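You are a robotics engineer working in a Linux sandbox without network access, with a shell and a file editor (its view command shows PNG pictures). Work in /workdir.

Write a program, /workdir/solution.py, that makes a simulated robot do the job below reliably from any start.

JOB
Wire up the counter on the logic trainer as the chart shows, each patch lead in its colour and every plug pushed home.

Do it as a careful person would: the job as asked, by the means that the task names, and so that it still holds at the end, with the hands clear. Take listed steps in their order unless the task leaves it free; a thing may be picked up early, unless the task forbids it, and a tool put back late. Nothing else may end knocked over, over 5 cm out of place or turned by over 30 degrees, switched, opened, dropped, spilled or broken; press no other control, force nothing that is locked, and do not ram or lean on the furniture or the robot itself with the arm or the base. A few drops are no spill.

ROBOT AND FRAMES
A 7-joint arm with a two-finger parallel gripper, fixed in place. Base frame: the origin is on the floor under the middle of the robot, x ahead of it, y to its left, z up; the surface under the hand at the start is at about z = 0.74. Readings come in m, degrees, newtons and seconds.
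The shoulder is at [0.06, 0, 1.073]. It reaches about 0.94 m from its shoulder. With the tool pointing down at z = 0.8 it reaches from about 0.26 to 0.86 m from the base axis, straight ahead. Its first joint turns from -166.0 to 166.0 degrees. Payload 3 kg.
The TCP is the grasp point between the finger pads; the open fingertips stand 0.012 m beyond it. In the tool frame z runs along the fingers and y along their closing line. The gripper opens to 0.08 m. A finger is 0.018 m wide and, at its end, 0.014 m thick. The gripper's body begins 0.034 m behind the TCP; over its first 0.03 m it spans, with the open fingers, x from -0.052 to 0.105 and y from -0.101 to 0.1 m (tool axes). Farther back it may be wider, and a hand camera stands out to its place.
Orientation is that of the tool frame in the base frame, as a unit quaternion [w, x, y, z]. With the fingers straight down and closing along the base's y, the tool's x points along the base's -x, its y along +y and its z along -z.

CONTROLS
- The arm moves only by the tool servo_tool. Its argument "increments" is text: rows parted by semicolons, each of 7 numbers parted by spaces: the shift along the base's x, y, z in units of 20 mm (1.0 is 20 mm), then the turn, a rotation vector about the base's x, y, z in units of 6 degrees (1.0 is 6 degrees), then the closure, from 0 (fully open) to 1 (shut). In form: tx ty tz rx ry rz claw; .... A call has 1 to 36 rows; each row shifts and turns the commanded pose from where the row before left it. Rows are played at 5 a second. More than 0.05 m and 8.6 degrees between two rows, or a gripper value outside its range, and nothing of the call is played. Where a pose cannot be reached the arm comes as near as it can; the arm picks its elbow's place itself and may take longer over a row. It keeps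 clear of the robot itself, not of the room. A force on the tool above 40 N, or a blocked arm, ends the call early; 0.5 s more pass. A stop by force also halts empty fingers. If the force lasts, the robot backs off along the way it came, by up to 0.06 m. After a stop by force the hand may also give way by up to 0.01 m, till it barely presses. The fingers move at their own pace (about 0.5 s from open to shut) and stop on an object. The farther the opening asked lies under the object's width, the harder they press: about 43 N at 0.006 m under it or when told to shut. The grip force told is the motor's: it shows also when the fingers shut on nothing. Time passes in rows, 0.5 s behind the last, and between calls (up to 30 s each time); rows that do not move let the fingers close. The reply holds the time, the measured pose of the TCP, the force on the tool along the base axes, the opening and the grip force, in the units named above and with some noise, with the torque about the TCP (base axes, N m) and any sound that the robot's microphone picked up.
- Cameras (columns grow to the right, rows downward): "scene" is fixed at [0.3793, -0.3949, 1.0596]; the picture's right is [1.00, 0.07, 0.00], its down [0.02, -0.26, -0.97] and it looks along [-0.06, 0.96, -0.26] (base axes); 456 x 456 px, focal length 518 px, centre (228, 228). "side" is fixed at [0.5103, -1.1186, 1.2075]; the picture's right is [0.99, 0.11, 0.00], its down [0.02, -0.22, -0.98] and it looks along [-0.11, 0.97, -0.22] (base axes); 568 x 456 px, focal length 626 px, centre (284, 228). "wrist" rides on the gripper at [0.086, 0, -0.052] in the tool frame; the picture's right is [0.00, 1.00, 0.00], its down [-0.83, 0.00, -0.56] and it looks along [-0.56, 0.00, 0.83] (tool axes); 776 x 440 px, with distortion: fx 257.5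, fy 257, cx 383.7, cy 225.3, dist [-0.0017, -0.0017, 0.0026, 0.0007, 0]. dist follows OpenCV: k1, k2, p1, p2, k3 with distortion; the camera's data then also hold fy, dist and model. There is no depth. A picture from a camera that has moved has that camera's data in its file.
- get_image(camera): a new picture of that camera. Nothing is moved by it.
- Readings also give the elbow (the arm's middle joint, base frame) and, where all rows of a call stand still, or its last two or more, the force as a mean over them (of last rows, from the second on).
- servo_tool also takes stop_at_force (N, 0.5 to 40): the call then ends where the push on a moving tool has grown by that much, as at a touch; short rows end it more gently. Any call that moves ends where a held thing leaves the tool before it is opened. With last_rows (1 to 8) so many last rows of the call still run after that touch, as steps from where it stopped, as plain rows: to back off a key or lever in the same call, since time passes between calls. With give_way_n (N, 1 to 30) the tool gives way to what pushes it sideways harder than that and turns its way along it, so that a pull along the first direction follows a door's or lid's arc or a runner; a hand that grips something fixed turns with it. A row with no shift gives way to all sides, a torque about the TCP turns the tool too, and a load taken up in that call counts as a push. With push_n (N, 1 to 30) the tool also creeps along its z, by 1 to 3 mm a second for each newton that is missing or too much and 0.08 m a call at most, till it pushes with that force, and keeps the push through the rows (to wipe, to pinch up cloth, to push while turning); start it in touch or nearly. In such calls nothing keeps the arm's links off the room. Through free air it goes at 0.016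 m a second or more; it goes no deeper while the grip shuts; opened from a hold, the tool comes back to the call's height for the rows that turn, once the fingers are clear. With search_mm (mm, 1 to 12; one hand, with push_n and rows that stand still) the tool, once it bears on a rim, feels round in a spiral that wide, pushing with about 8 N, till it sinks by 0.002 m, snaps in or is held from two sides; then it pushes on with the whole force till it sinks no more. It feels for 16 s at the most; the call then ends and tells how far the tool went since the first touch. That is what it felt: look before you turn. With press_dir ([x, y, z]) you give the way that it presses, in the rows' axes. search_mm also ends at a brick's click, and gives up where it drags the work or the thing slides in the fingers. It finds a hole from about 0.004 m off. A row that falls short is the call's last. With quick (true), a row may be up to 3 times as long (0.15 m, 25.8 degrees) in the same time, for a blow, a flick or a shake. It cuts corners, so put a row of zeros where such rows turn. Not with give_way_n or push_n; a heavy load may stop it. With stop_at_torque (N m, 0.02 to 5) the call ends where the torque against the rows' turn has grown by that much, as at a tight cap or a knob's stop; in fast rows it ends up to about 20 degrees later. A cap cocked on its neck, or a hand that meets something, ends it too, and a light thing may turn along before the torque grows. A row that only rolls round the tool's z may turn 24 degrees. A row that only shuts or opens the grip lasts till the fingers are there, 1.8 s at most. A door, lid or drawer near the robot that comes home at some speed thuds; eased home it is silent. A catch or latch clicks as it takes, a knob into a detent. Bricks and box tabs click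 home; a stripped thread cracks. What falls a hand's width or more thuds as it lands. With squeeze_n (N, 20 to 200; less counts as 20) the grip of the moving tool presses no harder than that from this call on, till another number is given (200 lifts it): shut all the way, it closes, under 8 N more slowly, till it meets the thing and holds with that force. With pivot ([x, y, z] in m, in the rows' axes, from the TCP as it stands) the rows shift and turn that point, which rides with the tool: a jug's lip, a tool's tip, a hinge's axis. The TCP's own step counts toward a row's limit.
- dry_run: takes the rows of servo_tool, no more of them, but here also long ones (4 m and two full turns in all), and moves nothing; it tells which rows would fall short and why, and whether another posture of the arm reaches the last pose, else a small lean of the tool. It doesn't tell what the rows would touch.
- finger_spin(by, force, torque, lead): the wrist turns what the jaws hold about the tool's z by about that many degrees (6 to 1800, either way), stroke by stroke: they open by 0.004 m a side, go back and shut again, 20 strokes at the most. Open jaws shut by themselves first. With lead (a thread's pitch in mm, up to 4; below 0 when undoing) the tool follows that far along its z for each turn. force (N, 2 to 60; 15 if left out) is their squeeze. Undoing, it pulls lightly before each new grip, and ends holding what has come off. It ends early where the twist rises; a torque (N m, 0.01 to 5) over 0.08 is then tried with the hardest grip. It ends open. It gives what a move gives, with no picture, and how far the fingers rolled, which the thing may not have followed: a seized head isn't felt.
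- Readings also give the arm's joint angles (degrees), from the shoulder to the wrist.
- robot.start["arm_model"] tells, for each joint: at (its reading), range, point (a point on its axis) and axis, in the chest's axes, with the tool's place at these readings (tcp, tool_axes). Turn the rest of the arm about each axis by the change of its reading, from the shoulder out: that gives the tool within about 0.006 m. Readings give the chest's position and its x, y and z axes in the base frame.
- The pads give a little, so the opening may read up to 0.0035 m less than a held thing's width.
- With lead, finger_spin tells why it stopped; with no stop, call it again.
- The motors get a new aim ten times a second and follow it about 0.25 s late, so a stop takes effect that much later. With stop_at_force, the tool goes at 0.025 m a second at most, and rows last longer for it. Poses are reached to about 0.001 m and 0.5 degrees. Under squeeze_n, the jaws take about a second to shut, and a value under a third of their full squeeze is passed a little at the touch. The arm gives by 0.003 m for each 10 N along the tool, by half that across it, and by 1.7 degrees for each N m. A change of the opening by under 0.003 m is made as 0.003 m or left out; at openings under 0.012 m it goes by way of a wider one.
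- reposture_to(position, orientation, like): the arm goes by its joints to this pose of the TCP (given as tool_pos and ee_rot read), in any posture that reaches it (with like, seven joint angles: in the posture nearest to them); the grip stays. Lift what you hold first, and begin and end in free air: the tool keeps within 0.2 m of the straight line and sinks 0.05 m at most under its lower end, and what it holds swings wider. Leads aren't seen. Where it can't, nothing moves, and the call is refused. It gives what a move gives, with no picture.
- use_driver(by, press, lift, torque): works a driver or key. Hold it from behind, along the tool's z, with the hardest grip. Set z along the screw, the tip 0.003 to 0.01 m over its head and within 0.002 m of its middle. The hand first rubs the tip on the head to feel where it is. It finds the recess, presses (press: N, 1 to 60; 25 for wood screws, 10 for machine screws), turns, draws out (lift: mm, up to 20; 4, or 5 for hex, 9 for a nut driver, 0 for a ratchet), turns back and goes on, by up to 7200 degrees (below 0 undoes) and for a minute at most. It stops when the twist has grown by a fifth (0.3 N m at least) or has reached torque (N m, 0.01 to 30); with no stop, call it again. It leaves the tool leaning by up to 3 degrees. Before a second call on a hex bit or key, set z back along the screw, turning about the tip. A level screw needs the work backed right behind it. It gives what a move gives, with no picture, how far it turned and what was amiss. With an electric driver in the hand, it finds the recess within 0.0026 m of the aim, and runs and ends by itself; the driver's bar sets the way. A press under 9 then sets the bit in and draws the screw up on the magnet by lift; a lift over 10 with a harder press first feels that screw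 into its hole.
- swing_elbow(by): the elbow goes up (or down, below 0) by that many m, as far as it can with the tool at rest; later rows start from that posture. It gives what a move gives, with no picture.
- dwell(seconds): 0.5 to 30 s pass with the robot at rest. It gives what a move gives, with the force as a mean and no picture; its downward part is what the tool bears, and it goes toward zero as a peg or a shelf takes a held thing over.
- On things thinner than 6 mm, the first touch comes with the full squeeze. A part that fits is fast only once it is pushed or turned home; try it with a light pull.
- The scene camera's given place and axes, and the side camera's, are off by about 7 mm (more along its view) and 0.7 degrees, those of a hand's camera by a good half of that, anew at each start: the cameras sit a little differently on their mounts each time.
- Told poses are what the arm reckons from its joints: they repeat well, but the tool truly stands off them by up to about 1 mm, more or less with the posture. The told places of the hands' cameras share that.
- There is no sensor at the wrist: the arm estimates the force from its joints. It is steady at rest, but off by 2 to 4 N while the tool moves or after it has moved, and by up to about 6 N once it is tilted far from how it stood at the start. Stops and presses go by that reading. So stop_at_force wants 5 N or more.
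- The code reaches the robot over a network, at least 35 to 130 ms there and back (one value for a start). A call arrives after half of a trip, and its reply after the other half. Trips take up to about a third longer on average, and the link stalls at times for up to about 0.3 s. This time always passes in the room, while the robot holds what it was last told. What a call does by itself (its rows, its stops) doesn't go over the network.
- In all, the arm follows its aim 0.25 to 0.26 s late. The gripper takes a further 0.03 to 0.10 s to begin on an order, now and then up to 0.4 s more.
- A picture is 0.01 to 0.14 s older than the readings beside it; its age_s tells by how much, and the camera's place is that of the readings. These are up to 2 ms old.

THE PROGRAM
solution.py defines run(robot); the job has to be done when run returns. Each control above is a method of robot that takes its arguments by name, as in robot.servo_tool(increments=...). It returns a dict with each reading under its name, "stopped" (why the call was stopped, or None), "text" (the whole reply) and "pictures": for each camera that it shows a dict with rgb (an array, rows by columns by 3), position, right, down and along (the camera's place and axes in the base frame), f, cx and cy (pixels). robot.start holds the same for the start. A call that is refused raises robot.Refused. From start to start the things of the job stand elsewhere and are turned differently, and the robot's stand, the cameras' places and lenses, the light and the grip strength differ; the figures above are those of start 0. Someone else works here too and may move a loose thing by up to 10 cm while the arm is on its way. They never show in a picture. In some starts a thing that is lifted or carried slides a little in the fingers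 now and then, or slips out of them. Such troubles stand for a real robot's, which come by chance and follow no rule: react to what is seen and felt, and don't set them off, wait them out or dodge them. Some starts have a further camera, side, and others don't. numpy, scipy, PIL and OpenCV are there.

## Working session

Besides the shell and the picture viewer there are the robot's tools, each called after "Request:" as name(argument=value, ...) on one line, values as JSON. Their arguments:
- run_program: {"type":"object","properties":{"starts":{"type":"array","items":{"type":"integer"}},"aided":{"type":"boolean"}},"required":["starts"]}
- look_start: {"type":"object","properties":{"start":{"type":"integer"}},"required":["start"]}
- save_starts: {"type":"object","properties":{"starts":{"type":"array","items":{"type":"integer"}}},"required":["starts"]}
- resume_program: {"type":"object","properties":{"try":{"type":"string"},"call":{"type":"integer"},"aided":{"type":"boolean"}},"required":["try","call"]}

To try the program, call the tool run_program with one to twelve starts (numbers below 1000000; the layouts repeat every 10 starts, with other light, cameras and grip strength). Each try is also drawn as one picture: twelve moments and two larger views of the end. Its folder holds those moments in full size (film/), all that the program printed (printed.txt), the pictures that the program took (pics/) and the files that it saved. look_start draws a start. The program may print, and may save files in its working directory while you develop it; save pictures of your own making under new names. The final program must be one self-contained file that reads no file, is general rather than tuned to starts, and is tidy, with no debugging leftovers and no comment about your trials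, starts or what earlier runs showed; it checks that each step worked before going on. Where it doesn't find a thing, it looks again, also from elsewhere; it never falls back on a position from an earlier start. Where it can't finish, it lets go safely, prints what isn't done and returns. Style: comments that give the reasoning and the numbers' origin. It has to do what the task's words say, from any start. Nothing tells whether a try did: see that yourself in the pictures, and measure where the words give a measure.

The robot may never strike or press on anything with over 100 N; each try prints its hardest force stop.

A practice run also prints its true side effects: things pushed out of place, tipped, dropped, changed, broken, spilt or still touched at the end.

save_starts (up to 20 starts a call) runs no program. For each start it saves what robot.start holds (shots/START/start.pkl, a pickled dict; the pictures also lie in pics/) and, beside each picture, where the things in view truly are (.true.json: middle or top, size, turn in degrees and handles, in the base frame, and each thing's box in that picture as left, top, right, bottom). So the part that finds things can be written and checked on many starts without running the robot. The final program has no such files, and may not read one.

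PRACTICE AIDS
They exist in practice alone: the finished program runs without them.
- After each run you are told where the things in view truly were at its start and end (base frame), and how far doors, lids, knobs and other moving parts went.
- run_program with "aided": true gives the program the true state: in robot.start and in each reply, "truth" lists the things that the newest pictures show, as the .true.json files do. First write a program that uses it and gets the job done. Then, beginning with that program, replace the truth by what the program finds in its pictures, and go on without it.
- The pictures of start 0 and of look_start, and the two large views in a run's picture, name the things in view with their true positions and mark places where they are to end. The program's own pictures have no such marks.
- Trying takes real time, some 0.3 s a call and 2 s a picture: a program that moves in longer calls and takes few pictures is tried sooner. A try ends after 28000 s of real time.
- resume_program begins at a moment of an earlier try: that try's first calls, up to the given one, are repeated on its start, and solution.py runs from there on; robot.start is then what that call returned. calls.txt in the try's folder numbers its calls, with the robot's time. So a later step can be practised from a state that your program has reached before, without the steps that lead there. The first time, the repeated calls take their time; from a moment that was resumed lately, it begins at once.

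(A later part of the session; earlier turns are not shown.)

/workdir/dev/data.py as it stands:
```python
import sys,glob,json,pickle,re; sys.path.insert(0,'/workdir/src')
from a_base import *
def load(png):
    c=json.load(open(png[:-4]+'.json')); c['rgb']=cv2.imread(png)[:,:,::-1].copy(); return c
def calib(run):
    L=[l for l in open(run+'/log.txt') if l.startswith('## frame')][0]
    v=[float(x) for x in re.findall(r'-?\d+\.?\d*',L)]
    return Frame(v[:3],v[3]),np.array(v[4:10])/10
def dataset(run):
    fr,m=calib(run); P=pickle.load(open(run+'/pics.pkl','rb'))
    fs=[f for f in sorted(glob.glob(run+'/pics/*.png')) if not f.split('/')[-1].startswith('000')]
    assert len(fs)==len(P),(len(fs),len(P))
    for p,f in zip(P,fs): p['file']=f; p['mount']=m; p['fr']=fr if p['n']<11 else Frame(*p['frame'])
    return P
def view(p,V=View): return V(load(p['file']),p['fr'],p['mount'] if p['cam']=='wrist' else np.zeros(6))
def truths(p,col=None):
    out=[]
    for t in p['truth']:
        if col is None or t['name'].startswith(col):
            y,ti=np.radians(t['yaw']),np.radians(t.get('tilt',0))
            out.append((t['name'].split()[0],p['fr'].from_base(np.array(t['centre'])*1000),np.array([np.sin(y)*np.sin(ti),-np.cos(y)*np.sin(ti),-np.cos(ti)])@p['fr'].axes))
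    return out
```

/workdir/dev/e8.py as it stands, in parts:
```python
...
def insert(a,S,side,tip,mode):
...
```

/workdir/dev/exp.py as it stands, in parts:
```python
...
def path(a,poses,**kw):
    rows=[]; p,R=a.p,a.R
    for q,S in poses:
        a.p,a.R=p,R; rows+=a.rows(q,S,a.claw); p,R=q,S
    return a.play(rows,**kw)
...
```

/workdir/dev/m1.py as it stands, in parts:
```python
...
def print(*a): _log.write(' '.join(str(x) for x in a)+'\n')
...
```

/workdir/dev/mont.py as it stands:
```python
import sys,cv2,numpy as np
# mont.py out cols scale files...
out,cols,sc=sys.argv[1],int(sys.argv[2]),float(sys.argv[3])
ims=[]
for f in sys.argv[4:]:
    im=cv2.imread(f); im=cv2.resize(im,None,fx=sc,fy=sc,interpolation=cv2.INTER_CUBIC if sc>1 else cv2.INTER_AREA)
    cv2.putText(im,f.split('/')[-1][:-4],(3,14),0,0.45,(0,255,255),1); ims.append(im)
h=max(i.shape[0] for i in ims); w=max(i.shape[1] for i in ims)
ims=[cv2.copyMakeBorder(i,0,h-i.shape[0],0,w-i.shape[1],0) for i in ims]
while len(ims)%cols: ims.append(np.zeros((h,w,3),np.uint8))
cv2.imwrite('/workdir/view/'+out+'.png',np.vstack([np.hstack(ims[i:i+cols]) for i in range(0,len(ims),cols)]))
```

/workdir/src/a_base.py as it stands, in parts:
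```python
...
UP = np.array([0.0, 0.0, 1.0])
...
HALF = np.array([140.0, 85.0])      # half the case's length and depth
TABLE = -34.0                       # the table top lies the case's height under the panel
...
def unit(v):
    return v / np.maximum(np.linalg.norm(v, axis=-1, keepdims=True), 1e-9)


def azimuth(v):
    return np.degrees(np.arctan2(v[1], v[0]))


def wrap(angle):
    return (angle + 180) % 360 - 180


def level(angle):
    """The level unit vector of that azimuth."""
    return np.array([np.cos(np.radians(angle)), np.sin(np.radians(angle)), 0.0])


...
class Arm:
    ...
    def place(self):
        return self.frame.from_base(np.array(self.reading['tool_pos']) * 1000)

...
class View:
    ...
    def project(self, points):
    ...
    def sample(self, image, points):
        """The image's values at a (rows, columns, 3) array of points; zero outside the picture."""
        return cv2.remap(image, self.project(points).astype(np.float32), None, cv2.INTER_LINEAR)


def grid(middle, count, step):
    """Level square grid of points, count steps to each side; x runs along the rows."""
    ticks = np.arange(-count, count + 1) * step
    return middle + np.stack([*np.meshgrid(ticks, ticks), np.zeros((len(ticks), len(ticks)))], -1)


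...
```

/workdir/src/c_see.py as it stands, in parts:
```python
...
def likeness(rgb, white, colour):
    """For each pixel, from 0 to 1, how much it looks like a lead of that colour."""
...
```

```bash
cd /workdir/runs/010_start0/pics; python3 /workdir/dev/mont.py m1 2 1 061_wrist.png 066_wrist.png 068_wrist.png 074_wrist.png 083_wrist.png 087_wrist.png; grep '##' ../log.txt | head -70 | cut -c1-220
```

```text
## frame [359.0, 468.2, 773.7] -45.31 mount [18.7, -7.8, -4.4, -4.8, -7.1, 3.2]
## ===== green 4
## take [-125.7, -135.9, -27.7] 22.31 0.0
## picked c [12.6, -0.5, 6.7] beta 89.78 gam 0.16 | [([-110.6, -171.8, -27.7], 19, 2), ([-125.7, -135.9, 42.3], 22, 0)]
## G [-0.7, -0.1, 6.9] 89.78
## start c [13.1, 0.4, 7.3] beta 89.7 gam 0.37 | [([-71.3, -120.7, -27.7], 120, 0), ([-60.0, -110.8, -3.7], 89, 21)]
## pivoted c [-0.6, -0.1, 21.0] beta 1.85 gam 0.09 | [([-67.2, -95.2, -19.7], 87, 31), ([-60.2, -86.7, 17.3], 89, 88)]
## tip x by wall -0.95 G [-0.7, -0.1, 6.9]
## hang c [-0.9, 0.5, 20.5] beta 1.94 gam 0.18 | [([-5.4, -136.6, 30.3], -61, 86), ([20.6, -106.1, 239.3], -1, 88)]
## lay c [-0.4, 0.1, 20.7] beta 1.94 gam 0.17 | [([-6.8, -142.3, -10.7], -58, 69), ([19.9, -105.4, 148.3], -1, 88)]
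## hover c [-0.8, -0.1, 20.7] beta 2.26 gam 0.04 | [([-2.6, -139.4, -24.7], -77, 18), ([60.6, -55.7, 32.3], -1, 88)]
## tip est [-1.0, 0.0, 44.9] true [0.2, -0.1, 45.7] off [0.5, -0.7, 7.3]
## in c [-1.4, 0.5, 20.7] beta 1.96 gam -0.08 | [([5.2, -150.0, -24.7], -83, 16), ([61.3, -55.0, 25.3], -1, 88)]
## searched c [-1.1, -0.4, 20.1] beta 1.38 gam -0.27 | [([5.2, -150.0, -24.7], -83, 16), ([60.6, -54.2, 17.3], -1, 89)]
## pushed snap c [-0.8, -0.7, 20.4] beta 0.38 gam -0.28 | [([5.2, -150.0, -24.7], -83, 17), ([60.6, -54.2, 11.3], 0, 90)]
## up c [-0.3, -4.8, 159.9] beta 0.41 gam -0.79 | [([5.2, -150.0, -24.7], -83, 17), ([60.6, -54.2, 11.3], 0, 90)]
## ===== green Q4
## take [5.2, -150.0, -24.7] -82.69 17.0
## picked c [13.8, 0.3, 6.8] beta 71.99 gam 18.83 | [([5.3, -152.8, 45.3], -103, 17), ([60.6, -54.2, 11.3], 0, 90)]
## G [-0.8, 0.0, 3.6] 72.95
## start c [13.8, -0.5, 6.8] beta 71.21 gam 21.39 | [([104.7, -110.6, -2.7], 67, 21), ([59.9, -55.0, 11.3], 0, 90)]
## pivoted c [3.3, -0.4, 13.4] beta 3.8 gam 2.28 | [([104.6, -83.7, 22.3], 56, 86), ([59.9, -55.0, 11.3], 0, 90)]
## tip x by wall 0.18 G [-0.8, 0.0, 3.6]
## hover c [3.1, 0.4, 13.5] beta 3.48 gam 2.19 | [([-13.8, -24.2, 36.3], -123, 86), ([59.9, -55.0, 11.3], 0, 90)]
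## tip est [0.2, 0.0, 41.6] true [4.7, 1.4, 38.4] off [-0.8, -4.7, 11.3]
## in c [3.6, 0.3, 13.8] beta 3.73 gam 2.18 | [([-14.5, -23.5, 23.3], -123, 86), ([60.6, -54.2, 11.3], 0, 90)]
## open c [3.6, -0.1, 4.5] beta 11.99 gam 5.84 | [([-14.5, -26.4, 22.3], -116, 76), ([60.6, -54.2, 11.3], 0, 90)]
## regrip c [4.0, 0.2, 4.9] beta 11.81 gam 6.17 | [([-14.5, -26.4, 22.3], -118, 76), ([60.6, -54.2, 11.3], 0, 90)]
## pushed2  c [4.6, 0.6, 3.0] beta 7.31 gam 4.19 | [([-15.2, -24.2, 20.3], -120, 81), ([60.6, -54.2, 11.3], 0, 90)]
## up c [-1.1, 1.5, 136.6] beta 2.71 gam 1.96 | [([-15.2, -22.8, 21.3], -122, 86), ([60.6, -54.2, 11.3], 0, 90)]
## ===== blue 8
## none
## ===== yellow 2
## take [207.3, 10.2, -27.7] -89.69 0.0
## picked c [11.5, 1.2, 7.4] beta 90.09 gam -0.08 | [([168.4, 9.3, -27.7], -94, 2), ([206.6, 9.5, 42.3], -90, 0)]
## G [-1.9, -0.1, 7.1] 90.09
## start c [12.4, -0.2, 6.9] beta 90.04 gam 0.32 | [([172.0, -2.7, -27.7], -167, 0), ([166.4, -15.5, -3.7], 179, 21)]
## pivoted c [-1.8, 0.5, 20.5] beta 0.72 gam 0.36 | [([157.9, 2.8, -18.7], 162, 35), ([141.0, -14.2, 19.3], 173, 89)]
## tip x by wall -2.9 G [-1.9, -0.1, 7.1]
## hang c [-2.6, -0.2, 20.1] beta 2.09 gam 0.22 | [([61.9, -42.9, 29.3], -94, 71), ([46.7, -105.2, 239.3], -8, 88)]
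## lay c [-2.4, -0.0, 20.4] beta 2.09 gam 0.23 | [([61.9, -42.9, 29.3], -94, 71), ([47.4, -104.5, 149.3], -8, 88)]
## hover c [-2.3, 0.4, 20.4] beta 0.88 gam 0.18 | [([168.1, -57.9, -17.7], -19, 34), ([90.3, -55.5, 33.3], -8, 89)]
## tip est [-2.9, 0.0, 45.1] true [-1.9, 0.5, 45.4] off [0.7, -0.6, 8.3]
## in c [-2.0, -0.1, 20.9] beta 3.5 gam 0.2 | [([167.4, -55.8, -17.7], -12, 33), ([91.0, -54.8, 19.3], -8, 87)]
## pushed snap c [-2.6, 0.3, 20.8] beta 2.58 gam 0.54 | [([167.4, -55.8, -17.7], -12, 33), ([89.6, -54.8, 11.3], -9, 88)]
## up c [-2.2, -2.0, 162.0] beta 1.46 gam 0.08 | [([167.4, -55.8, -17.7], -12, 33), ([89.6, -54.8, 11.3], -9, 89)]
## ===== yellow Q2
## take [167.4, -55.8, -17.7] -11.69 33.0
## picked c [13.2, -0.5, 10.5] beta 56.33 gam 9.84 | [([170.9, -56.5, 51.3], -24, 33), ([89.6, -54.8, 11.3], -9, 89)]
## G [-0.7, -0.5, 2.1] 56.81
## start c [13.7, 0.7, 11.2] beta 56.4 gam 9.07 | [([160.8, -9.9, -0.7], 169, 33), ([89.6, -54.8, 11.3], 0, 90)]
## pivoted c [4.7, 0.2, 14.9] beta 9.25 gam 2.37 | [([138.1, -10.0, 18.3], 166, 81), ([89.6, -54.8, 11.3], 0, 90)]
## tip x by wall 0.95 G [-0.7, -0.5, 2.1]
## hover c [3.6, -0.2, 14.9] beta 7.72 gam 2.04 | [([-13.3, 9.0, 33.3], -104, 82), ([89.6, -54.8, 11.3], -8, 89)]
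## tip est [0.9, 0.0, 40.1] true [7.0, 0.7, 39.7] off [-0.1, -6.4, 8.5]
## in c [4.0, 0.2, 14.3] beta 7.65 gam 1.57 | [([-14.7, 9.0, 22.3], -104, 82), ([89.6, -54.8, 11.3], -8, 89)]
## open c [0.3, -1.8, 12.2] beta 59.62 gam -8.73 | [([-11.9, 11.8, 14.3], -80, 30), ([89.6, -54.8, 11.3], -8, 89)]
## regrip c [-6.1, -2.3, 18.2] beta 88.96 gam -13.32 | [([-11.2, 18.2, 8.3], -77, 1), ([89.6, -54.8, 11.3], -8, 89)]
## pushed2  c [-6.0, -1.5, 18.0] beta 90.1 gam -14.44 | [([-11.9, 18.9, 6.3], -76, 0), ([89.6, -54.8, 11.3], -8, 89)]
## up c [-6.1, -6.0, 151.1] beta 79.31 gam -32.88 | [([-5.6, 19.6, 14.3], -57, 9), ([89.6, -54.8, 11.3], -8, 89)]
## ===== red 1
## take [-296.4, -65.4, -27.7] -109.69 0.0
## picked c [12.8, 0.4, 7.5] beta 90.11 gam -0.04 | [([-334.0, -52.1, -27.7], -112, 0), ([-297.1, -66.1, 42.3], -110, 0)]
## G [-0.7, -0.2, 7.4] 90.11
## start c [11.3, 0.1, 7.5] beta 90.24 gam -0.23 | [([-334.0, -56.4, -27.7], -116, 0), ([-168.0, -25.1, -2.7], 0, 21)]
## pivoted c [-2.0, -0.1, 20.7] beta 0.83 gam 0.09 | [([-336.7, -69.1, -25.7], -154, 13), ([-143.2, -24.2, 18.3], 6, 89)]
## tip x by wall -0.87 G [-0.7, -0.2, 7.4]
## hang c [-1.5, 0.0, 20.1] beta 0.63 gam -0.08 | [([32.5, -84.1, 13.3], 142, 83), ([77.1, -104.4, 239.3], 6, 89)]
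## lay c [-1.3, -0.3, 20.3] beta 1.02 gam 0.25 | [([10.6, -99.1, -13.7], 171, 53), ([78.5, -104.4, 149.3], 6, 89)]
## hover c [-1.4, 0.2, 20.7] beta 1.01 gam -0.37 | [([7.1, -106.9, -18.7], -111, 35), ([118.6, -55.4, 32.3], 6, 89)]
```

View /workdir/view/m1.png

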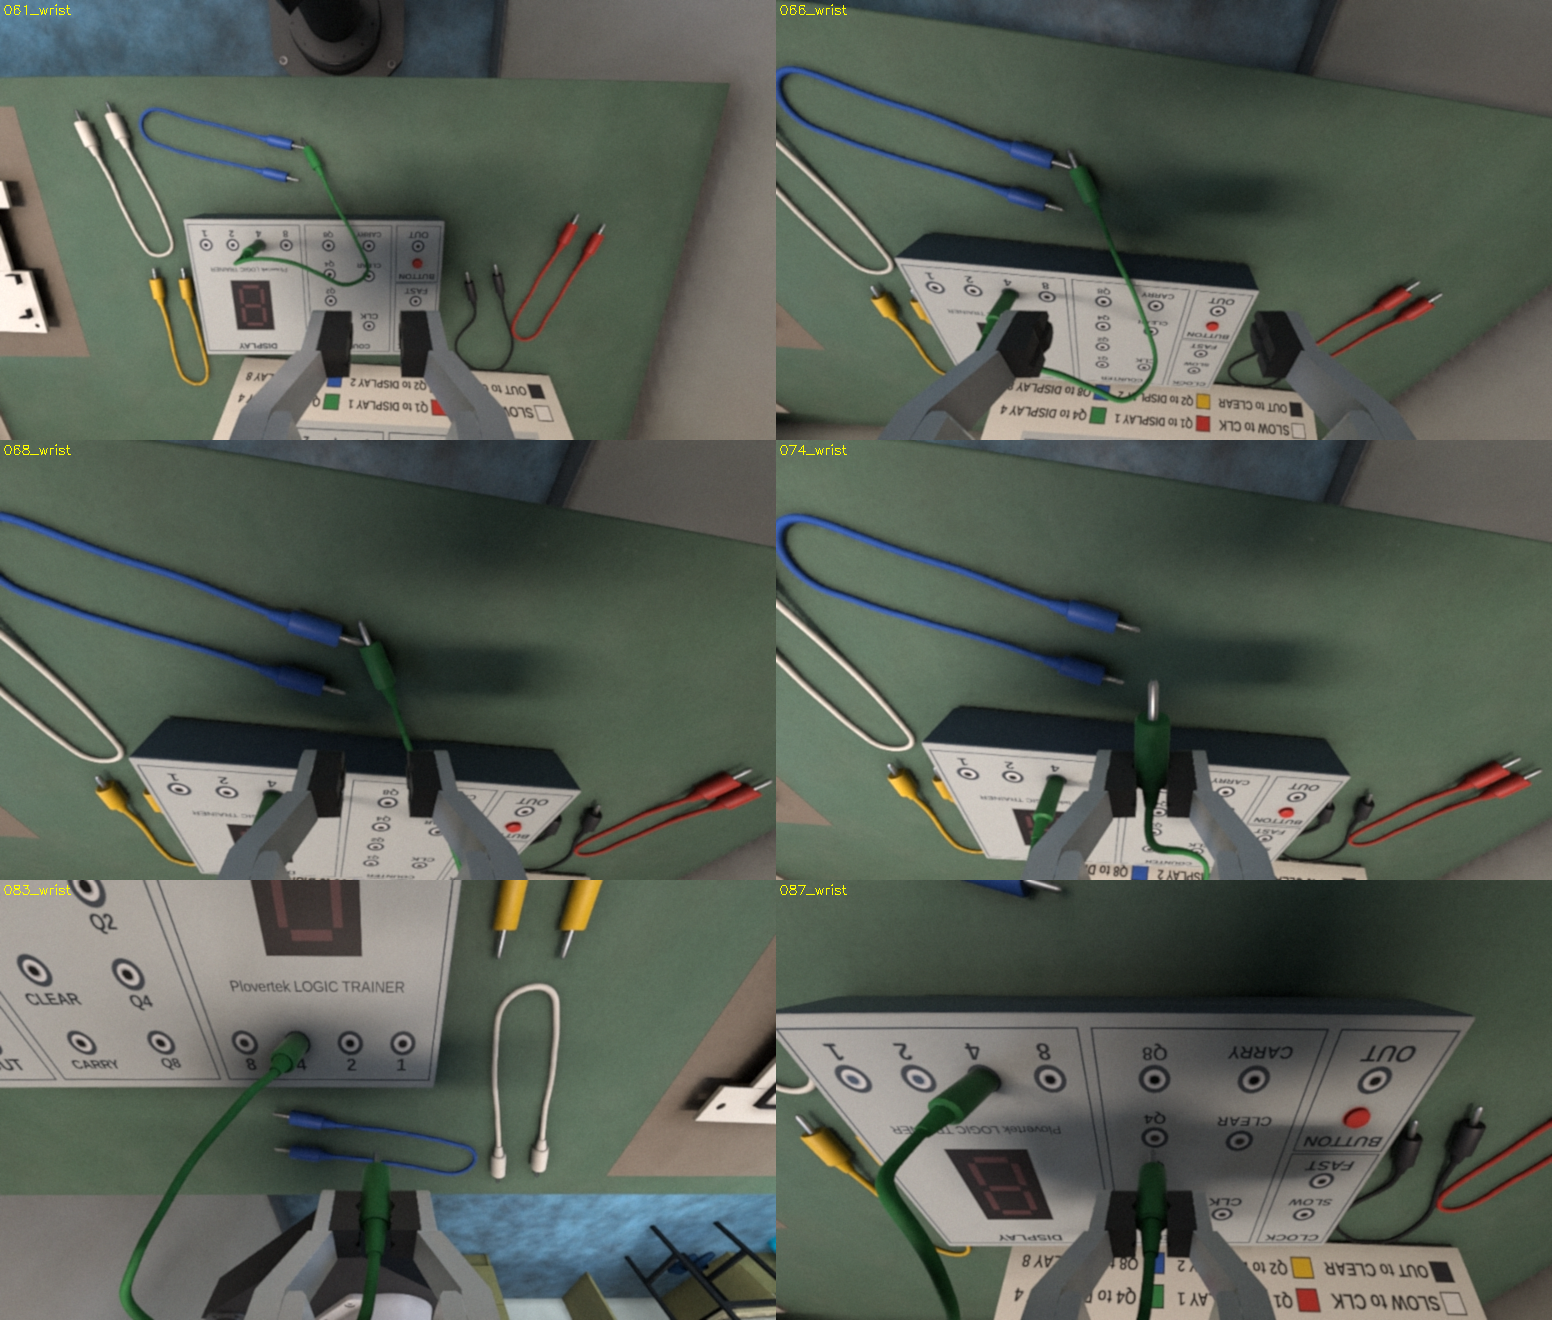

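```bash
cd /workdir; cat > src/d_fit.py <<'E'


# A plug along its axis, from its middle: the pin (radius 2) ends at 25, the barrel (radius 6) spans
# -15..11, and a cone tapers from there to the cord (radius 2) at -25.
TIP, FRONT, BACK, TAIL, BARREL = 25.0, 11.0, -15.0, -25.0, 6.0
# Points of its outline: place along the axis, distance from it, and +1 or -1 on the barrel's end faces.
OUTLINE = np.array([(s, side * r, face) for side in (1, -1) for s, r, face in
                    [(s, BARREL, 0) for s in np.linspace(-13.5, 9.5, 7)]
                    + [(-17.5, 3.8, 0), (-20.5, 3.3, 0), (-23.5, 2.8, 0), (-28, 2, 0), (-32, 2, 0)]
                    + [(FRONT, r, 1) for r in (3, 3.7, 4.4, 5.1)] + [(BACK, r, -1) for r in (4.8, 5.3)]])
FINGER_ROW = 300        # the fingers cover the wrist picture from about row 310 down


def in_case(points, margin=0.0):
    return (np.abs(points[..., :2]) < HALF + margin).all(-1) & (points[..., 2] < margin)


def in_sight(view, points):
    """Whether points are in the picture, above the fingers and not behind the trainer's case."""
    pixels = view.project(points)
    inside = ((pixels > 5) & (pixels < [view.rgb.shape[1] - 5, FINGER_ROW])).all(-1)
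    ray = view.place - points
    at_panel = points + ray * (np.maximum(-points[..., 2:], 0) / ray[..., 2:])
    return inside & ~((points[..., 2] < 0) & (np.abs(at_panel[..., :2]) < HALF).all(-1))


def outline_fit(view, like, middles, axes, spread):
    """For each pose of a plug and each point of its outline: the likeness spread pixels inside the
    outline less that outside, and the point's weight, which is nil where the barrel hides it."""
    middles, axes = middles[:, None], axes[:, None]
    s, r, face = OUTLINE.T[:, :, None]
    ray = middles + s * axes - view.place
    across = unit(np.cross(axes, ray))
    upward = np.cross(axes, across)                 # from the axis towards the camera
    lengthwise = np.cross(unit(ray), across)
    cos = (unit(ray) * axes).sum(-1, keepdims=True)
    rim = np.sqrt(BARREL ** 2 - r ** 2)
    points = middles + s * axes + r * across + face * np.sign(cos) * rim * upward
    normals = unit(np.where(face == 0, r * across, face * rim * lengthwise + np.abs(cos) * r * across))
    step = normals * spread * np.linalg.norm(ray, axis=-1, keepdims=True) / view.focal[0]
    inner = 0.7 * view.sample(like, points - step) + 0.3 * view.sample(like, points - normals * np.abs(r) * 0.7)
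    hidden = (s < BACK) & ((BACK - s) * np.sqrt(1 - cos ** 2) < rim * np.abs(cos) + 0.5)
    return inner - view.sample(like, points + step), 1.0 - hidden[..., 0]


def plug_scores(views, likes, middles, axes, spread):
    """How well plugs at these poses fit the pictures, from 0 to 1. It takes two pictures to fix a place."""
    total, count = 0.0, 0.0
    for view, like in zip(views, likes):
        contrast, weight = outline_fit(view, like, middles, axes, spread)
        seen = in_sight(view, middles)
        total, count = total + seen * (contrast * weight).sum(1) / weight.sum(1), count + seen
    lowest = middles[:, 2] - BARREL * np.linalg.norm(axes[:, :2], axis=1)
    return total / np.maximum(count, 2) - 0.1 * np.maximum(TABLE - lowest, 0)


def search(score, start, scatter, rounds, count=200):
    """Finds a maximum by drawing samples ever closer round the best ones; score also gets the
    outline's spread in pixels, which narrows as the samples do."""
    random = np.random.default_rng(0)
    mean, shape = np.array(start, float), np.diag(np.square(scatter))
    for spread in np.geomspace(2.5, 1.3, rounds):
        samples = random.multivariate_normal(mean, shape, count, method='cholesky')
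        best = samples[np.argsort(score(samples, spread))[-count // 10:]]
        shape = 0.3 * shape + 0.7 * (best - mean).T @ (best - mean) / len(best)
        mean = best.mean(0)
    return mean, score(mean[None], spread)[0]


class Plug:
    """A plug's middle, the direction of its pin and how well that fits the pictures."""

    def __init__(self, middle, axis, fit=0.0):
        self.middle, self.axis, self.fit = middle, unit(axis), fit

    def at(self, along):
        return self.middle + np.multiply.outer(along, self.axis)


def fit_plug(views, likes, guess, reach=3.0):
    """Refines a guess that is right to about reach mm and 15 degrees."""
    basis = np.linalg.svd(guess.axis[None])[2][1:]
    x, fit = search(lambda x, spread: plug_scores(views, likes, x[:, :3], unit(guess.axis + x[:, 3:] @ basis), spread),
                    [*guess.middle, 0, 0], [reach, reach, reach, 0.25, 0.25], 14)
    return Plug(x[:3], guess.axis + x[3:] @ basis, fit)


def find_plugs(views, likes, middle, reach):
    """All plugs of one colour within reach of a place, the best fitting first."""
    step = 2.0
    disc = cv2.getStructuringElement(cv2.MORPH_ELLIPSE, (5, 5)).astype(np.float32)
    seeds = []
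    # A barrel is where all views show the colour over a disc wider than a cord.
    for height in np.arange(TABLE + BARREL, 25, 8):
        points = grid(np.r_[middle[:2], height], int(reach / step), step)
        seen = np.array([in_sight(view, points) for view in views])
        colour = np.array([view.sample(like, points) for view, like in zip(views, likes)])
        common = np.where(seen, colour, 1).min(0) * (seen.sum(0) >= 2) * ~in_case(points)
        thick = cv2.filter2D(common.astype(np.float32), -1, disc / disc.sum())
        thick -= 0.7 * cv2.blur(common.astype(np.float32), (15, 15))
        peaks = (thick > 0.15) & (thick == cv2.dilate(thick, np.ones((7, 7))))
        seeds += zip(thick[peaks], points[peaks])
    directions = np.array([level(a) * np.cos(dip) - UP * np.sin(dip) for dip in np.radians([0, 25, 50, 80])
                           for a in np.arange(0, 360, 15)])
    guesses = []
    for _, seed in sorted(seeds, key=lambda seed: -seed[0])[:40]:
        axes = np.tile(directions, (3, 1))
        middles = seed + axes * np.repeat([-4, 2, 8], len(directions))[:, None]
        scores = plug_scores(views, likes, middles, axes, 2.5)
        for way in (1, -1):     # a barrel looks much alike from both ends, so both ways are tried
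            best = np.argmax(scores - (way * axes @ axes[scores.argmax()] < 0))
            guesses.append(Plug(middles[best], axes[best], scores[best]))
    fitted, tried = [], []
    for guess in sorted(guesses, key=lambda plug: -plug.fit):
        if len(tried) < 12 and not any(np.linalg.norm(guess.middle - other.middle) < 12
                                       and guess.axis @ other.axis > 0.7 for other in tried):
            tried.append(guess)
            fitted.append(fit_plug(views, likes, guess))
    plugs = []
    for plug in sorted(fitted, key=lambda plug: -plug.fit):
        if all(np.linalg.norm(plug.at(np.linspace(-20, 15, 8))[:, None] - other.at(np.linspace(-20, 15, 8)), axis=2).min(1).mean() > 9
               for other in plugs):
            plugs.append(plug)
    return plugs
E
cat > dev/lib.py <<'E'
import sys,os,time; sys.path.insert(0,'/workdir/dev')
from data import *
for f in sorted(glob.glob('/workdir/src/[c-w]_*.py')): exec(compile(open(f).read(),f,'exec'))
def white_of(P):
    v=view(P[0]); return np.median(v.sample(v.rgb,grid(np.zeros(3),20,4.0)).reshape(-1,3),0)
E
cat > dev/t6.py <<'E'
from lib import *
for r in sys.argv[1:]:
    P=dataset(r); W=white_of(P)
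    for i,p in enumerate(P[:-1]):
        q=P[i+1]
        if p['tag'] and (p['tag'][1],q['tag'][1]) in (('survey','survey'),('side','over')) and p['tag'][0]==q['tag'][0]:
            col=p['tag'][0]; vs=[view(p),view(q)]; ls=[likeness(v.rgb,W,col) for v in vs]
            t=time.time()
            pl=find_plugs(vs,ls,*((np.array([(p['place'][0]+q['place'][0])/2,-60,0]),250) if p['tag'][1]=='survey' else (q['place'],70)))
            T=truths(p,col)+truths(q,col)
            s=''
            for g in pl[:4]:
                e=min(T,key=lambda t:np.linalg.norm(t[1]-g.middle)) if T else None
                if e is not None and np.linalg.norm(e[1]-g.middle)<15:
                    s+=' [%.2f e%s da%.0f dt%.0f t%.0f]'%(g.fit,np.round(g.middle-e[1],1),wrap(azimuth(g.axis)-azimuth(e[2])),np.degrees(np.arcsin(-g.axis[2])-np.arcsin(-e[2][2])),np.degrees(np.arcsin(-e[2][2])))
                else: s+=' (%.2f %s)'%(g.fit,np.round(g.middle).astype(int))
            print(p['file'][-13:-10],col,p['tag'][1],'%.1fs'%(time.time()-t),s)
E
cd dev; python3 t6.py ../runs/010_start0 ../runs/010_start15
```

```text
015 green survey 1.3s  [0.90 e[1.  0.  2.4] da-0 dt-4 t0] [0.88 e[ 1.2 -0.1  2.7] da-1 dt-5 t0] [0.68 e[6.9 1.4 8.6] da92 dt80 t0] [0.67 e[7.4 0.5 9.5] da89 dt72 t0]
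019 green side 1.0s  [0.80 e[1.4 0.2 1.2] da0 dt2 t0] [0.79 e[1.3 0.4 0.6] da-0 dt2 t0] [0.61 e[8.5 3.1 4.8] da175 dt74 t0] [0.55 e[4.3 1.  7. ] da9 dt58 t0]
061 green survey 1.1s  [0.87 e[ 0.3  0.7 -0.2] da23 dt0 t17] [0.59 e[-0.7  1.4  5. ] da77 dt-4 t90] (0.48 [-27 -96  -3]) (0.34 [-30 -94   8])
066 green side 0.9s  [0.70 e[0.9 0.1 0.5] da24 dt2 t17] [0.51 e[ 2.7 -7.7  2.8] da137 dt47 t17] (0.48 [  -2 -133  -26]) (0.41 [-17 -98 -19])
106 blue survey 1.2s  (0.96 [  40 -166  -26]) (0.96 [  47 -129  -26]) (0.76 [  45 -129  -22])
110 yellow survey 1.1s  (0.90 [191 -13  21]) [0.83 e[ 0.7  1.  -0.3] da0 dt-1 t0] [0.80 e[ 0.8  1.5 -0.2] da0 dt-1 t0] [0.57 e[ 0.1 -6.9  3.2] da150 dt66 t0]
115 yellow side 1.0s  [0.72 e[ 0.9  0.  -0.2] da2 dt4 t0] [0.67 e[ 0.8  0.4 -0.1] da1 dt3 t0] [0.55 e[ 0.5 -7.8  3.7] da171 dt74 t0] [0.53 e[ 0.3 -9.   5.4] da166 dt69 t0]
153 yellow survey 1.2s  [0.87 e[-1.4 -1.6  2.1] da34 dt-11 t33] [0.77 e[ 0.1  1.5 -0.3] da128 dt-3 t89] (0.61 [153 -65  -3]) (0.55 [  40 -115  -32])
157 yellow side 1.0s  [0.78 e[ 3.  -1.3  4.1] da41 dt9 t33] [0.55 e[-11.4  -5.7   7.1] da-173 dt14 t33] (0.41 [122 -79   0])
195 red survey 1.1s  [0.98 e[0.6 0.8 1. ] da1 dt-5 t0] [0.98 e[0.7 0.2 1.3] da1 dt-5 t0] (0.67 [-117  -38    7]) (0.66 [-298  -75   25])
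199 red side 1.0s  [0.87 e[ 0.7  0.5 -0.3] da0 dt-3 t0] [0.86 e[ 0.6  1.2 -0.3] da-0 dt-3 t0] [0.64 e[-0.8 -6.4  2.3] da-135 dt69 t0] [0.63 e[-1.8 -5.6  2.3] da175 dt74 t0]
240 red survey 1.2s  [0.95 e[0.  0.  0.8] da140 dt8 t18] [0.88 e[ 0.9  0.4 -0.6] da7 dt3 t35] [0.74 e[-10.2  -1.4  -3. ] da-153 dt64 t18] (0.69 [-106  -37    7])
244 black survey 1.3s  [0.75 e[1.4 0.1 0.7] da-1 dt-9 t0] [0.71 e[0.4 0.7 1.3] da-2 dt-11 t0] [0.62 e[ 5.  -6.3  6.9] da-179 dt78 t0] (0.52 [-190   -8    4])
248 black side 1.0s  [0.78 e[ 0.5  1.8 -0.2] da-0 dt-5 t0] [0.77 e[ 0.2  2.6 -0.2] da-2 dt-5 t0] [0.52 e[-0.2 -1.5  4.9] da38 dt65 t0] [0.51 e[ 0.8 -2.1  5.5] da35 dt65 t0]
258 white survey 1.3s  [0.76 e[1.2 0.2 1.1] da1 dt1 t0] [0.74 e[ 1.1 -0.4  1.7] da1 dt-1 t0] (0.55 [ 359 -116  -23]) (0.53 [ 226 -172   23])
262 white side 1.0s  [0.37 e[0.3 2.5 0.5] da1 dt-4 t0] [0.36 e[0.5 2.9 0.5] da-0 dt-8 t0] (0.30 [ 230 -112  -28]) (0.28 [ 196 -129  -28])
303 white survey 1.3s  (0.61 [ 92 -39  19]) [0.55 e[0.2 0.8 3. ] da-0 dt-6 t0] (0.54 [103 -83  19]) (0.54 [ 76 -78   0])
015 green survey 1.2s  [0.89 e[0.8 0.5 1.3] da-1 dt3 t0] [0.88 e[1.7 0.5 1.8] da-0 dt3 t0] [0.67 e[ 5.8 -0.2  7.1] da-55 dt67 t0] [0.65 e[ 6.3 -1.2  6.9] da-44 dt73 t0]
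019 green side 1.0s  [0.67 e[1.3 0.2 0.4] da1 dt3 t0] [0.64 e[0.5 0.2 0.5] da-1 dt2 t0] [0.55 e[ 7.7 -3.1  3.6] da177 dt76 t0] [0.51 e[ 7.8 -4.   5. ] da164 dt73 t0]
060 green survey 1.1s  [0.71 e[ 0.7 -0.2 -0.6] da6 dt3 t35] [0.64 e[1.4 1.6 5. ] da-71 dt-162 t89] (0.52 [-33 -94  -1]) (0.27 [-41 -61   6])
065 green side 1.0s  [0.54 e[-1.9 -2.4  7.8] da-2 dt-27 t35] (0.49 [-39 -97  -7]) (0.47 [-34 -91 -25]) [0.41 e[ 0.5 -4.8 -3.2] da150 dt23 t35]
105 blue survey 1.3s  (0.97 [ 168 -190  -27]) (0.96 [ 154 -157  -27]) (0.54 [ 158 -181   21])
109 yellow survey 1.2s  [0.81 e[1.4 1.  1.3] da0 dt-3 t0] [0.81 e[2.1 0.7 1.2] da0 dt-2 t0] [0.63 e[ 0.9 -0.7  5.3] da-5 dt67 t0] (0.61 [209   0  30])
114 yellow side 1.1s  [0.74 e[1.1 0.7 0.6] da-2 dt4 t0] [0.73 e[1.9 0.4 0.8] da0 dt4 t0] [0.60 e[-2.3 -5.   2.6] da177 dt76 t0] [0.59 e[-2.6 -5.6  3.6] da-131 dt69 t0]
153 yellow survey 1.2s  [0.72 e[1.6 0.2 4.3] da127 dt-10 t89] [0.66 e[ 1.4  0.2 -0.2] da17 dt-4 t34] (0.51 [ -2 -92   0]) (0.41 [-15 -69   5])
157 yellow side 1.0s  [0.58 e[ 0.7 -1.1  2.3] da14 dt7 t34] [0.56 e[ 2.3 -6.2 -0.4] da179 dt40 t34] (0.50 [ -7 -89 -11]) (0.47 [ -1 -94 -26])
196 red survey 1.3s  [0.97 e[1.1 0.8 0.8] da1 dt-5 t0] [0.96 e[1.4 1.1 0.7] da0 dt-4 t0] (0.79 [-207 -114   17]) [0.67 e[-0.6 -4.1  5.5] da73 dt74 t0]
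200 red side 1.1s  [0.84 e[0.8 1.2 0.4] da1 dt-0 t0] [0.81 e[1.  1.8 0.4] da0 dt1 t0] [0.59 e[-1.4 -1.4  6. ] da30 dt60 t0] [0.57 e[-0.8 -2.   6.1] da17 dt63 t0]
211 black survey 1.3s  [0.70 e[ 2.  -0.2  0.5] da1 dt-4 t0] [0.69 e[0.9 4.5 0. ] da179 dt24 t0] (0.58 [62 -6  2]) (0.52 [-199  -11   24])
215 black side 1.1s  [0.80 e[1.2 2.1 0.3] da1 dt-5 t0] [0.68 e[1.1 1.6 0.9] da-1 dt-11 t0] [0.58 e[ 2.6 -5.2  3.5] da177 dt74 t0] (0.29 [-184   44  -26])
252 black survey 1.2s  (0.62 [88 -7  1]) [0.60 e[ 3.7 -1.4  4.7] da14 dt-15 t14] [0.57 e[ 7.7 -6.9  6.9] da-92 dt55 t14] (0.56 [-163 -263   16])
256 black side 0.8s  [0.64 e[1.1 0.3 0.3] da8 dt-6 t14] [0.49 e[-2.2  2.8 11.5] da169 dt31 t14] (0.24 [-145  -27   -1]) (0.21 [-217  -45  -15])
292 white survey 1.2s  [0.76 e[2.2 0.3 1.9] da1 dt-2 t0] [0.75 e[1.8 0.2 1.8] da1 dt-2 t0] (0.52 [ 388 -136  -23]) (0.48 [ 383 -118  -10])
296 white side 1.0s  [0.46 e[2.2 1.2 2.7] da0 dt-7 t0] [0.40 e[2.6 1.7 3.1] da-1 dt-9 t0] [0.34 e[-0.8 -5.4  6.7] da-150 dt63 t0] (0.32 [ 317 -122  -28])
336 white survey 1.2s  [0.60 e[0.7 0.1 5.6] da-5 dt-17 t-2] (0.54 [ 90 -56  17]) (0.50 [104   8   0]) (0.48 [  52 -164    4])
```

```bash
cd /workdir; cat > dev/t7.py <<'E'
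from lib import *
rows=[]
for r,n,col in [('0','262','white'),('0','303','white'),('15','296','white'),('15','256','black'),('15','252','black')]:
    P=dataset('../runs/010_start'+r); W=white_of(P); p=[p for p in P if p['file'][-13:-10]==n][0]; v=view(p)
    l=likeness(v.rgb,W,col)
    rows.append(np.hstack([v.rgb[:320,:,::-1],cv2.cvtColor((l[:320]*255).astype(np.uint8),cv2.COLOR_GRAY2BGR)]))
cv2.imwrite('../view/m1.png',np.vstack(rows))
E
cd dev; python3 t7.py
```

```text
(no output)
```

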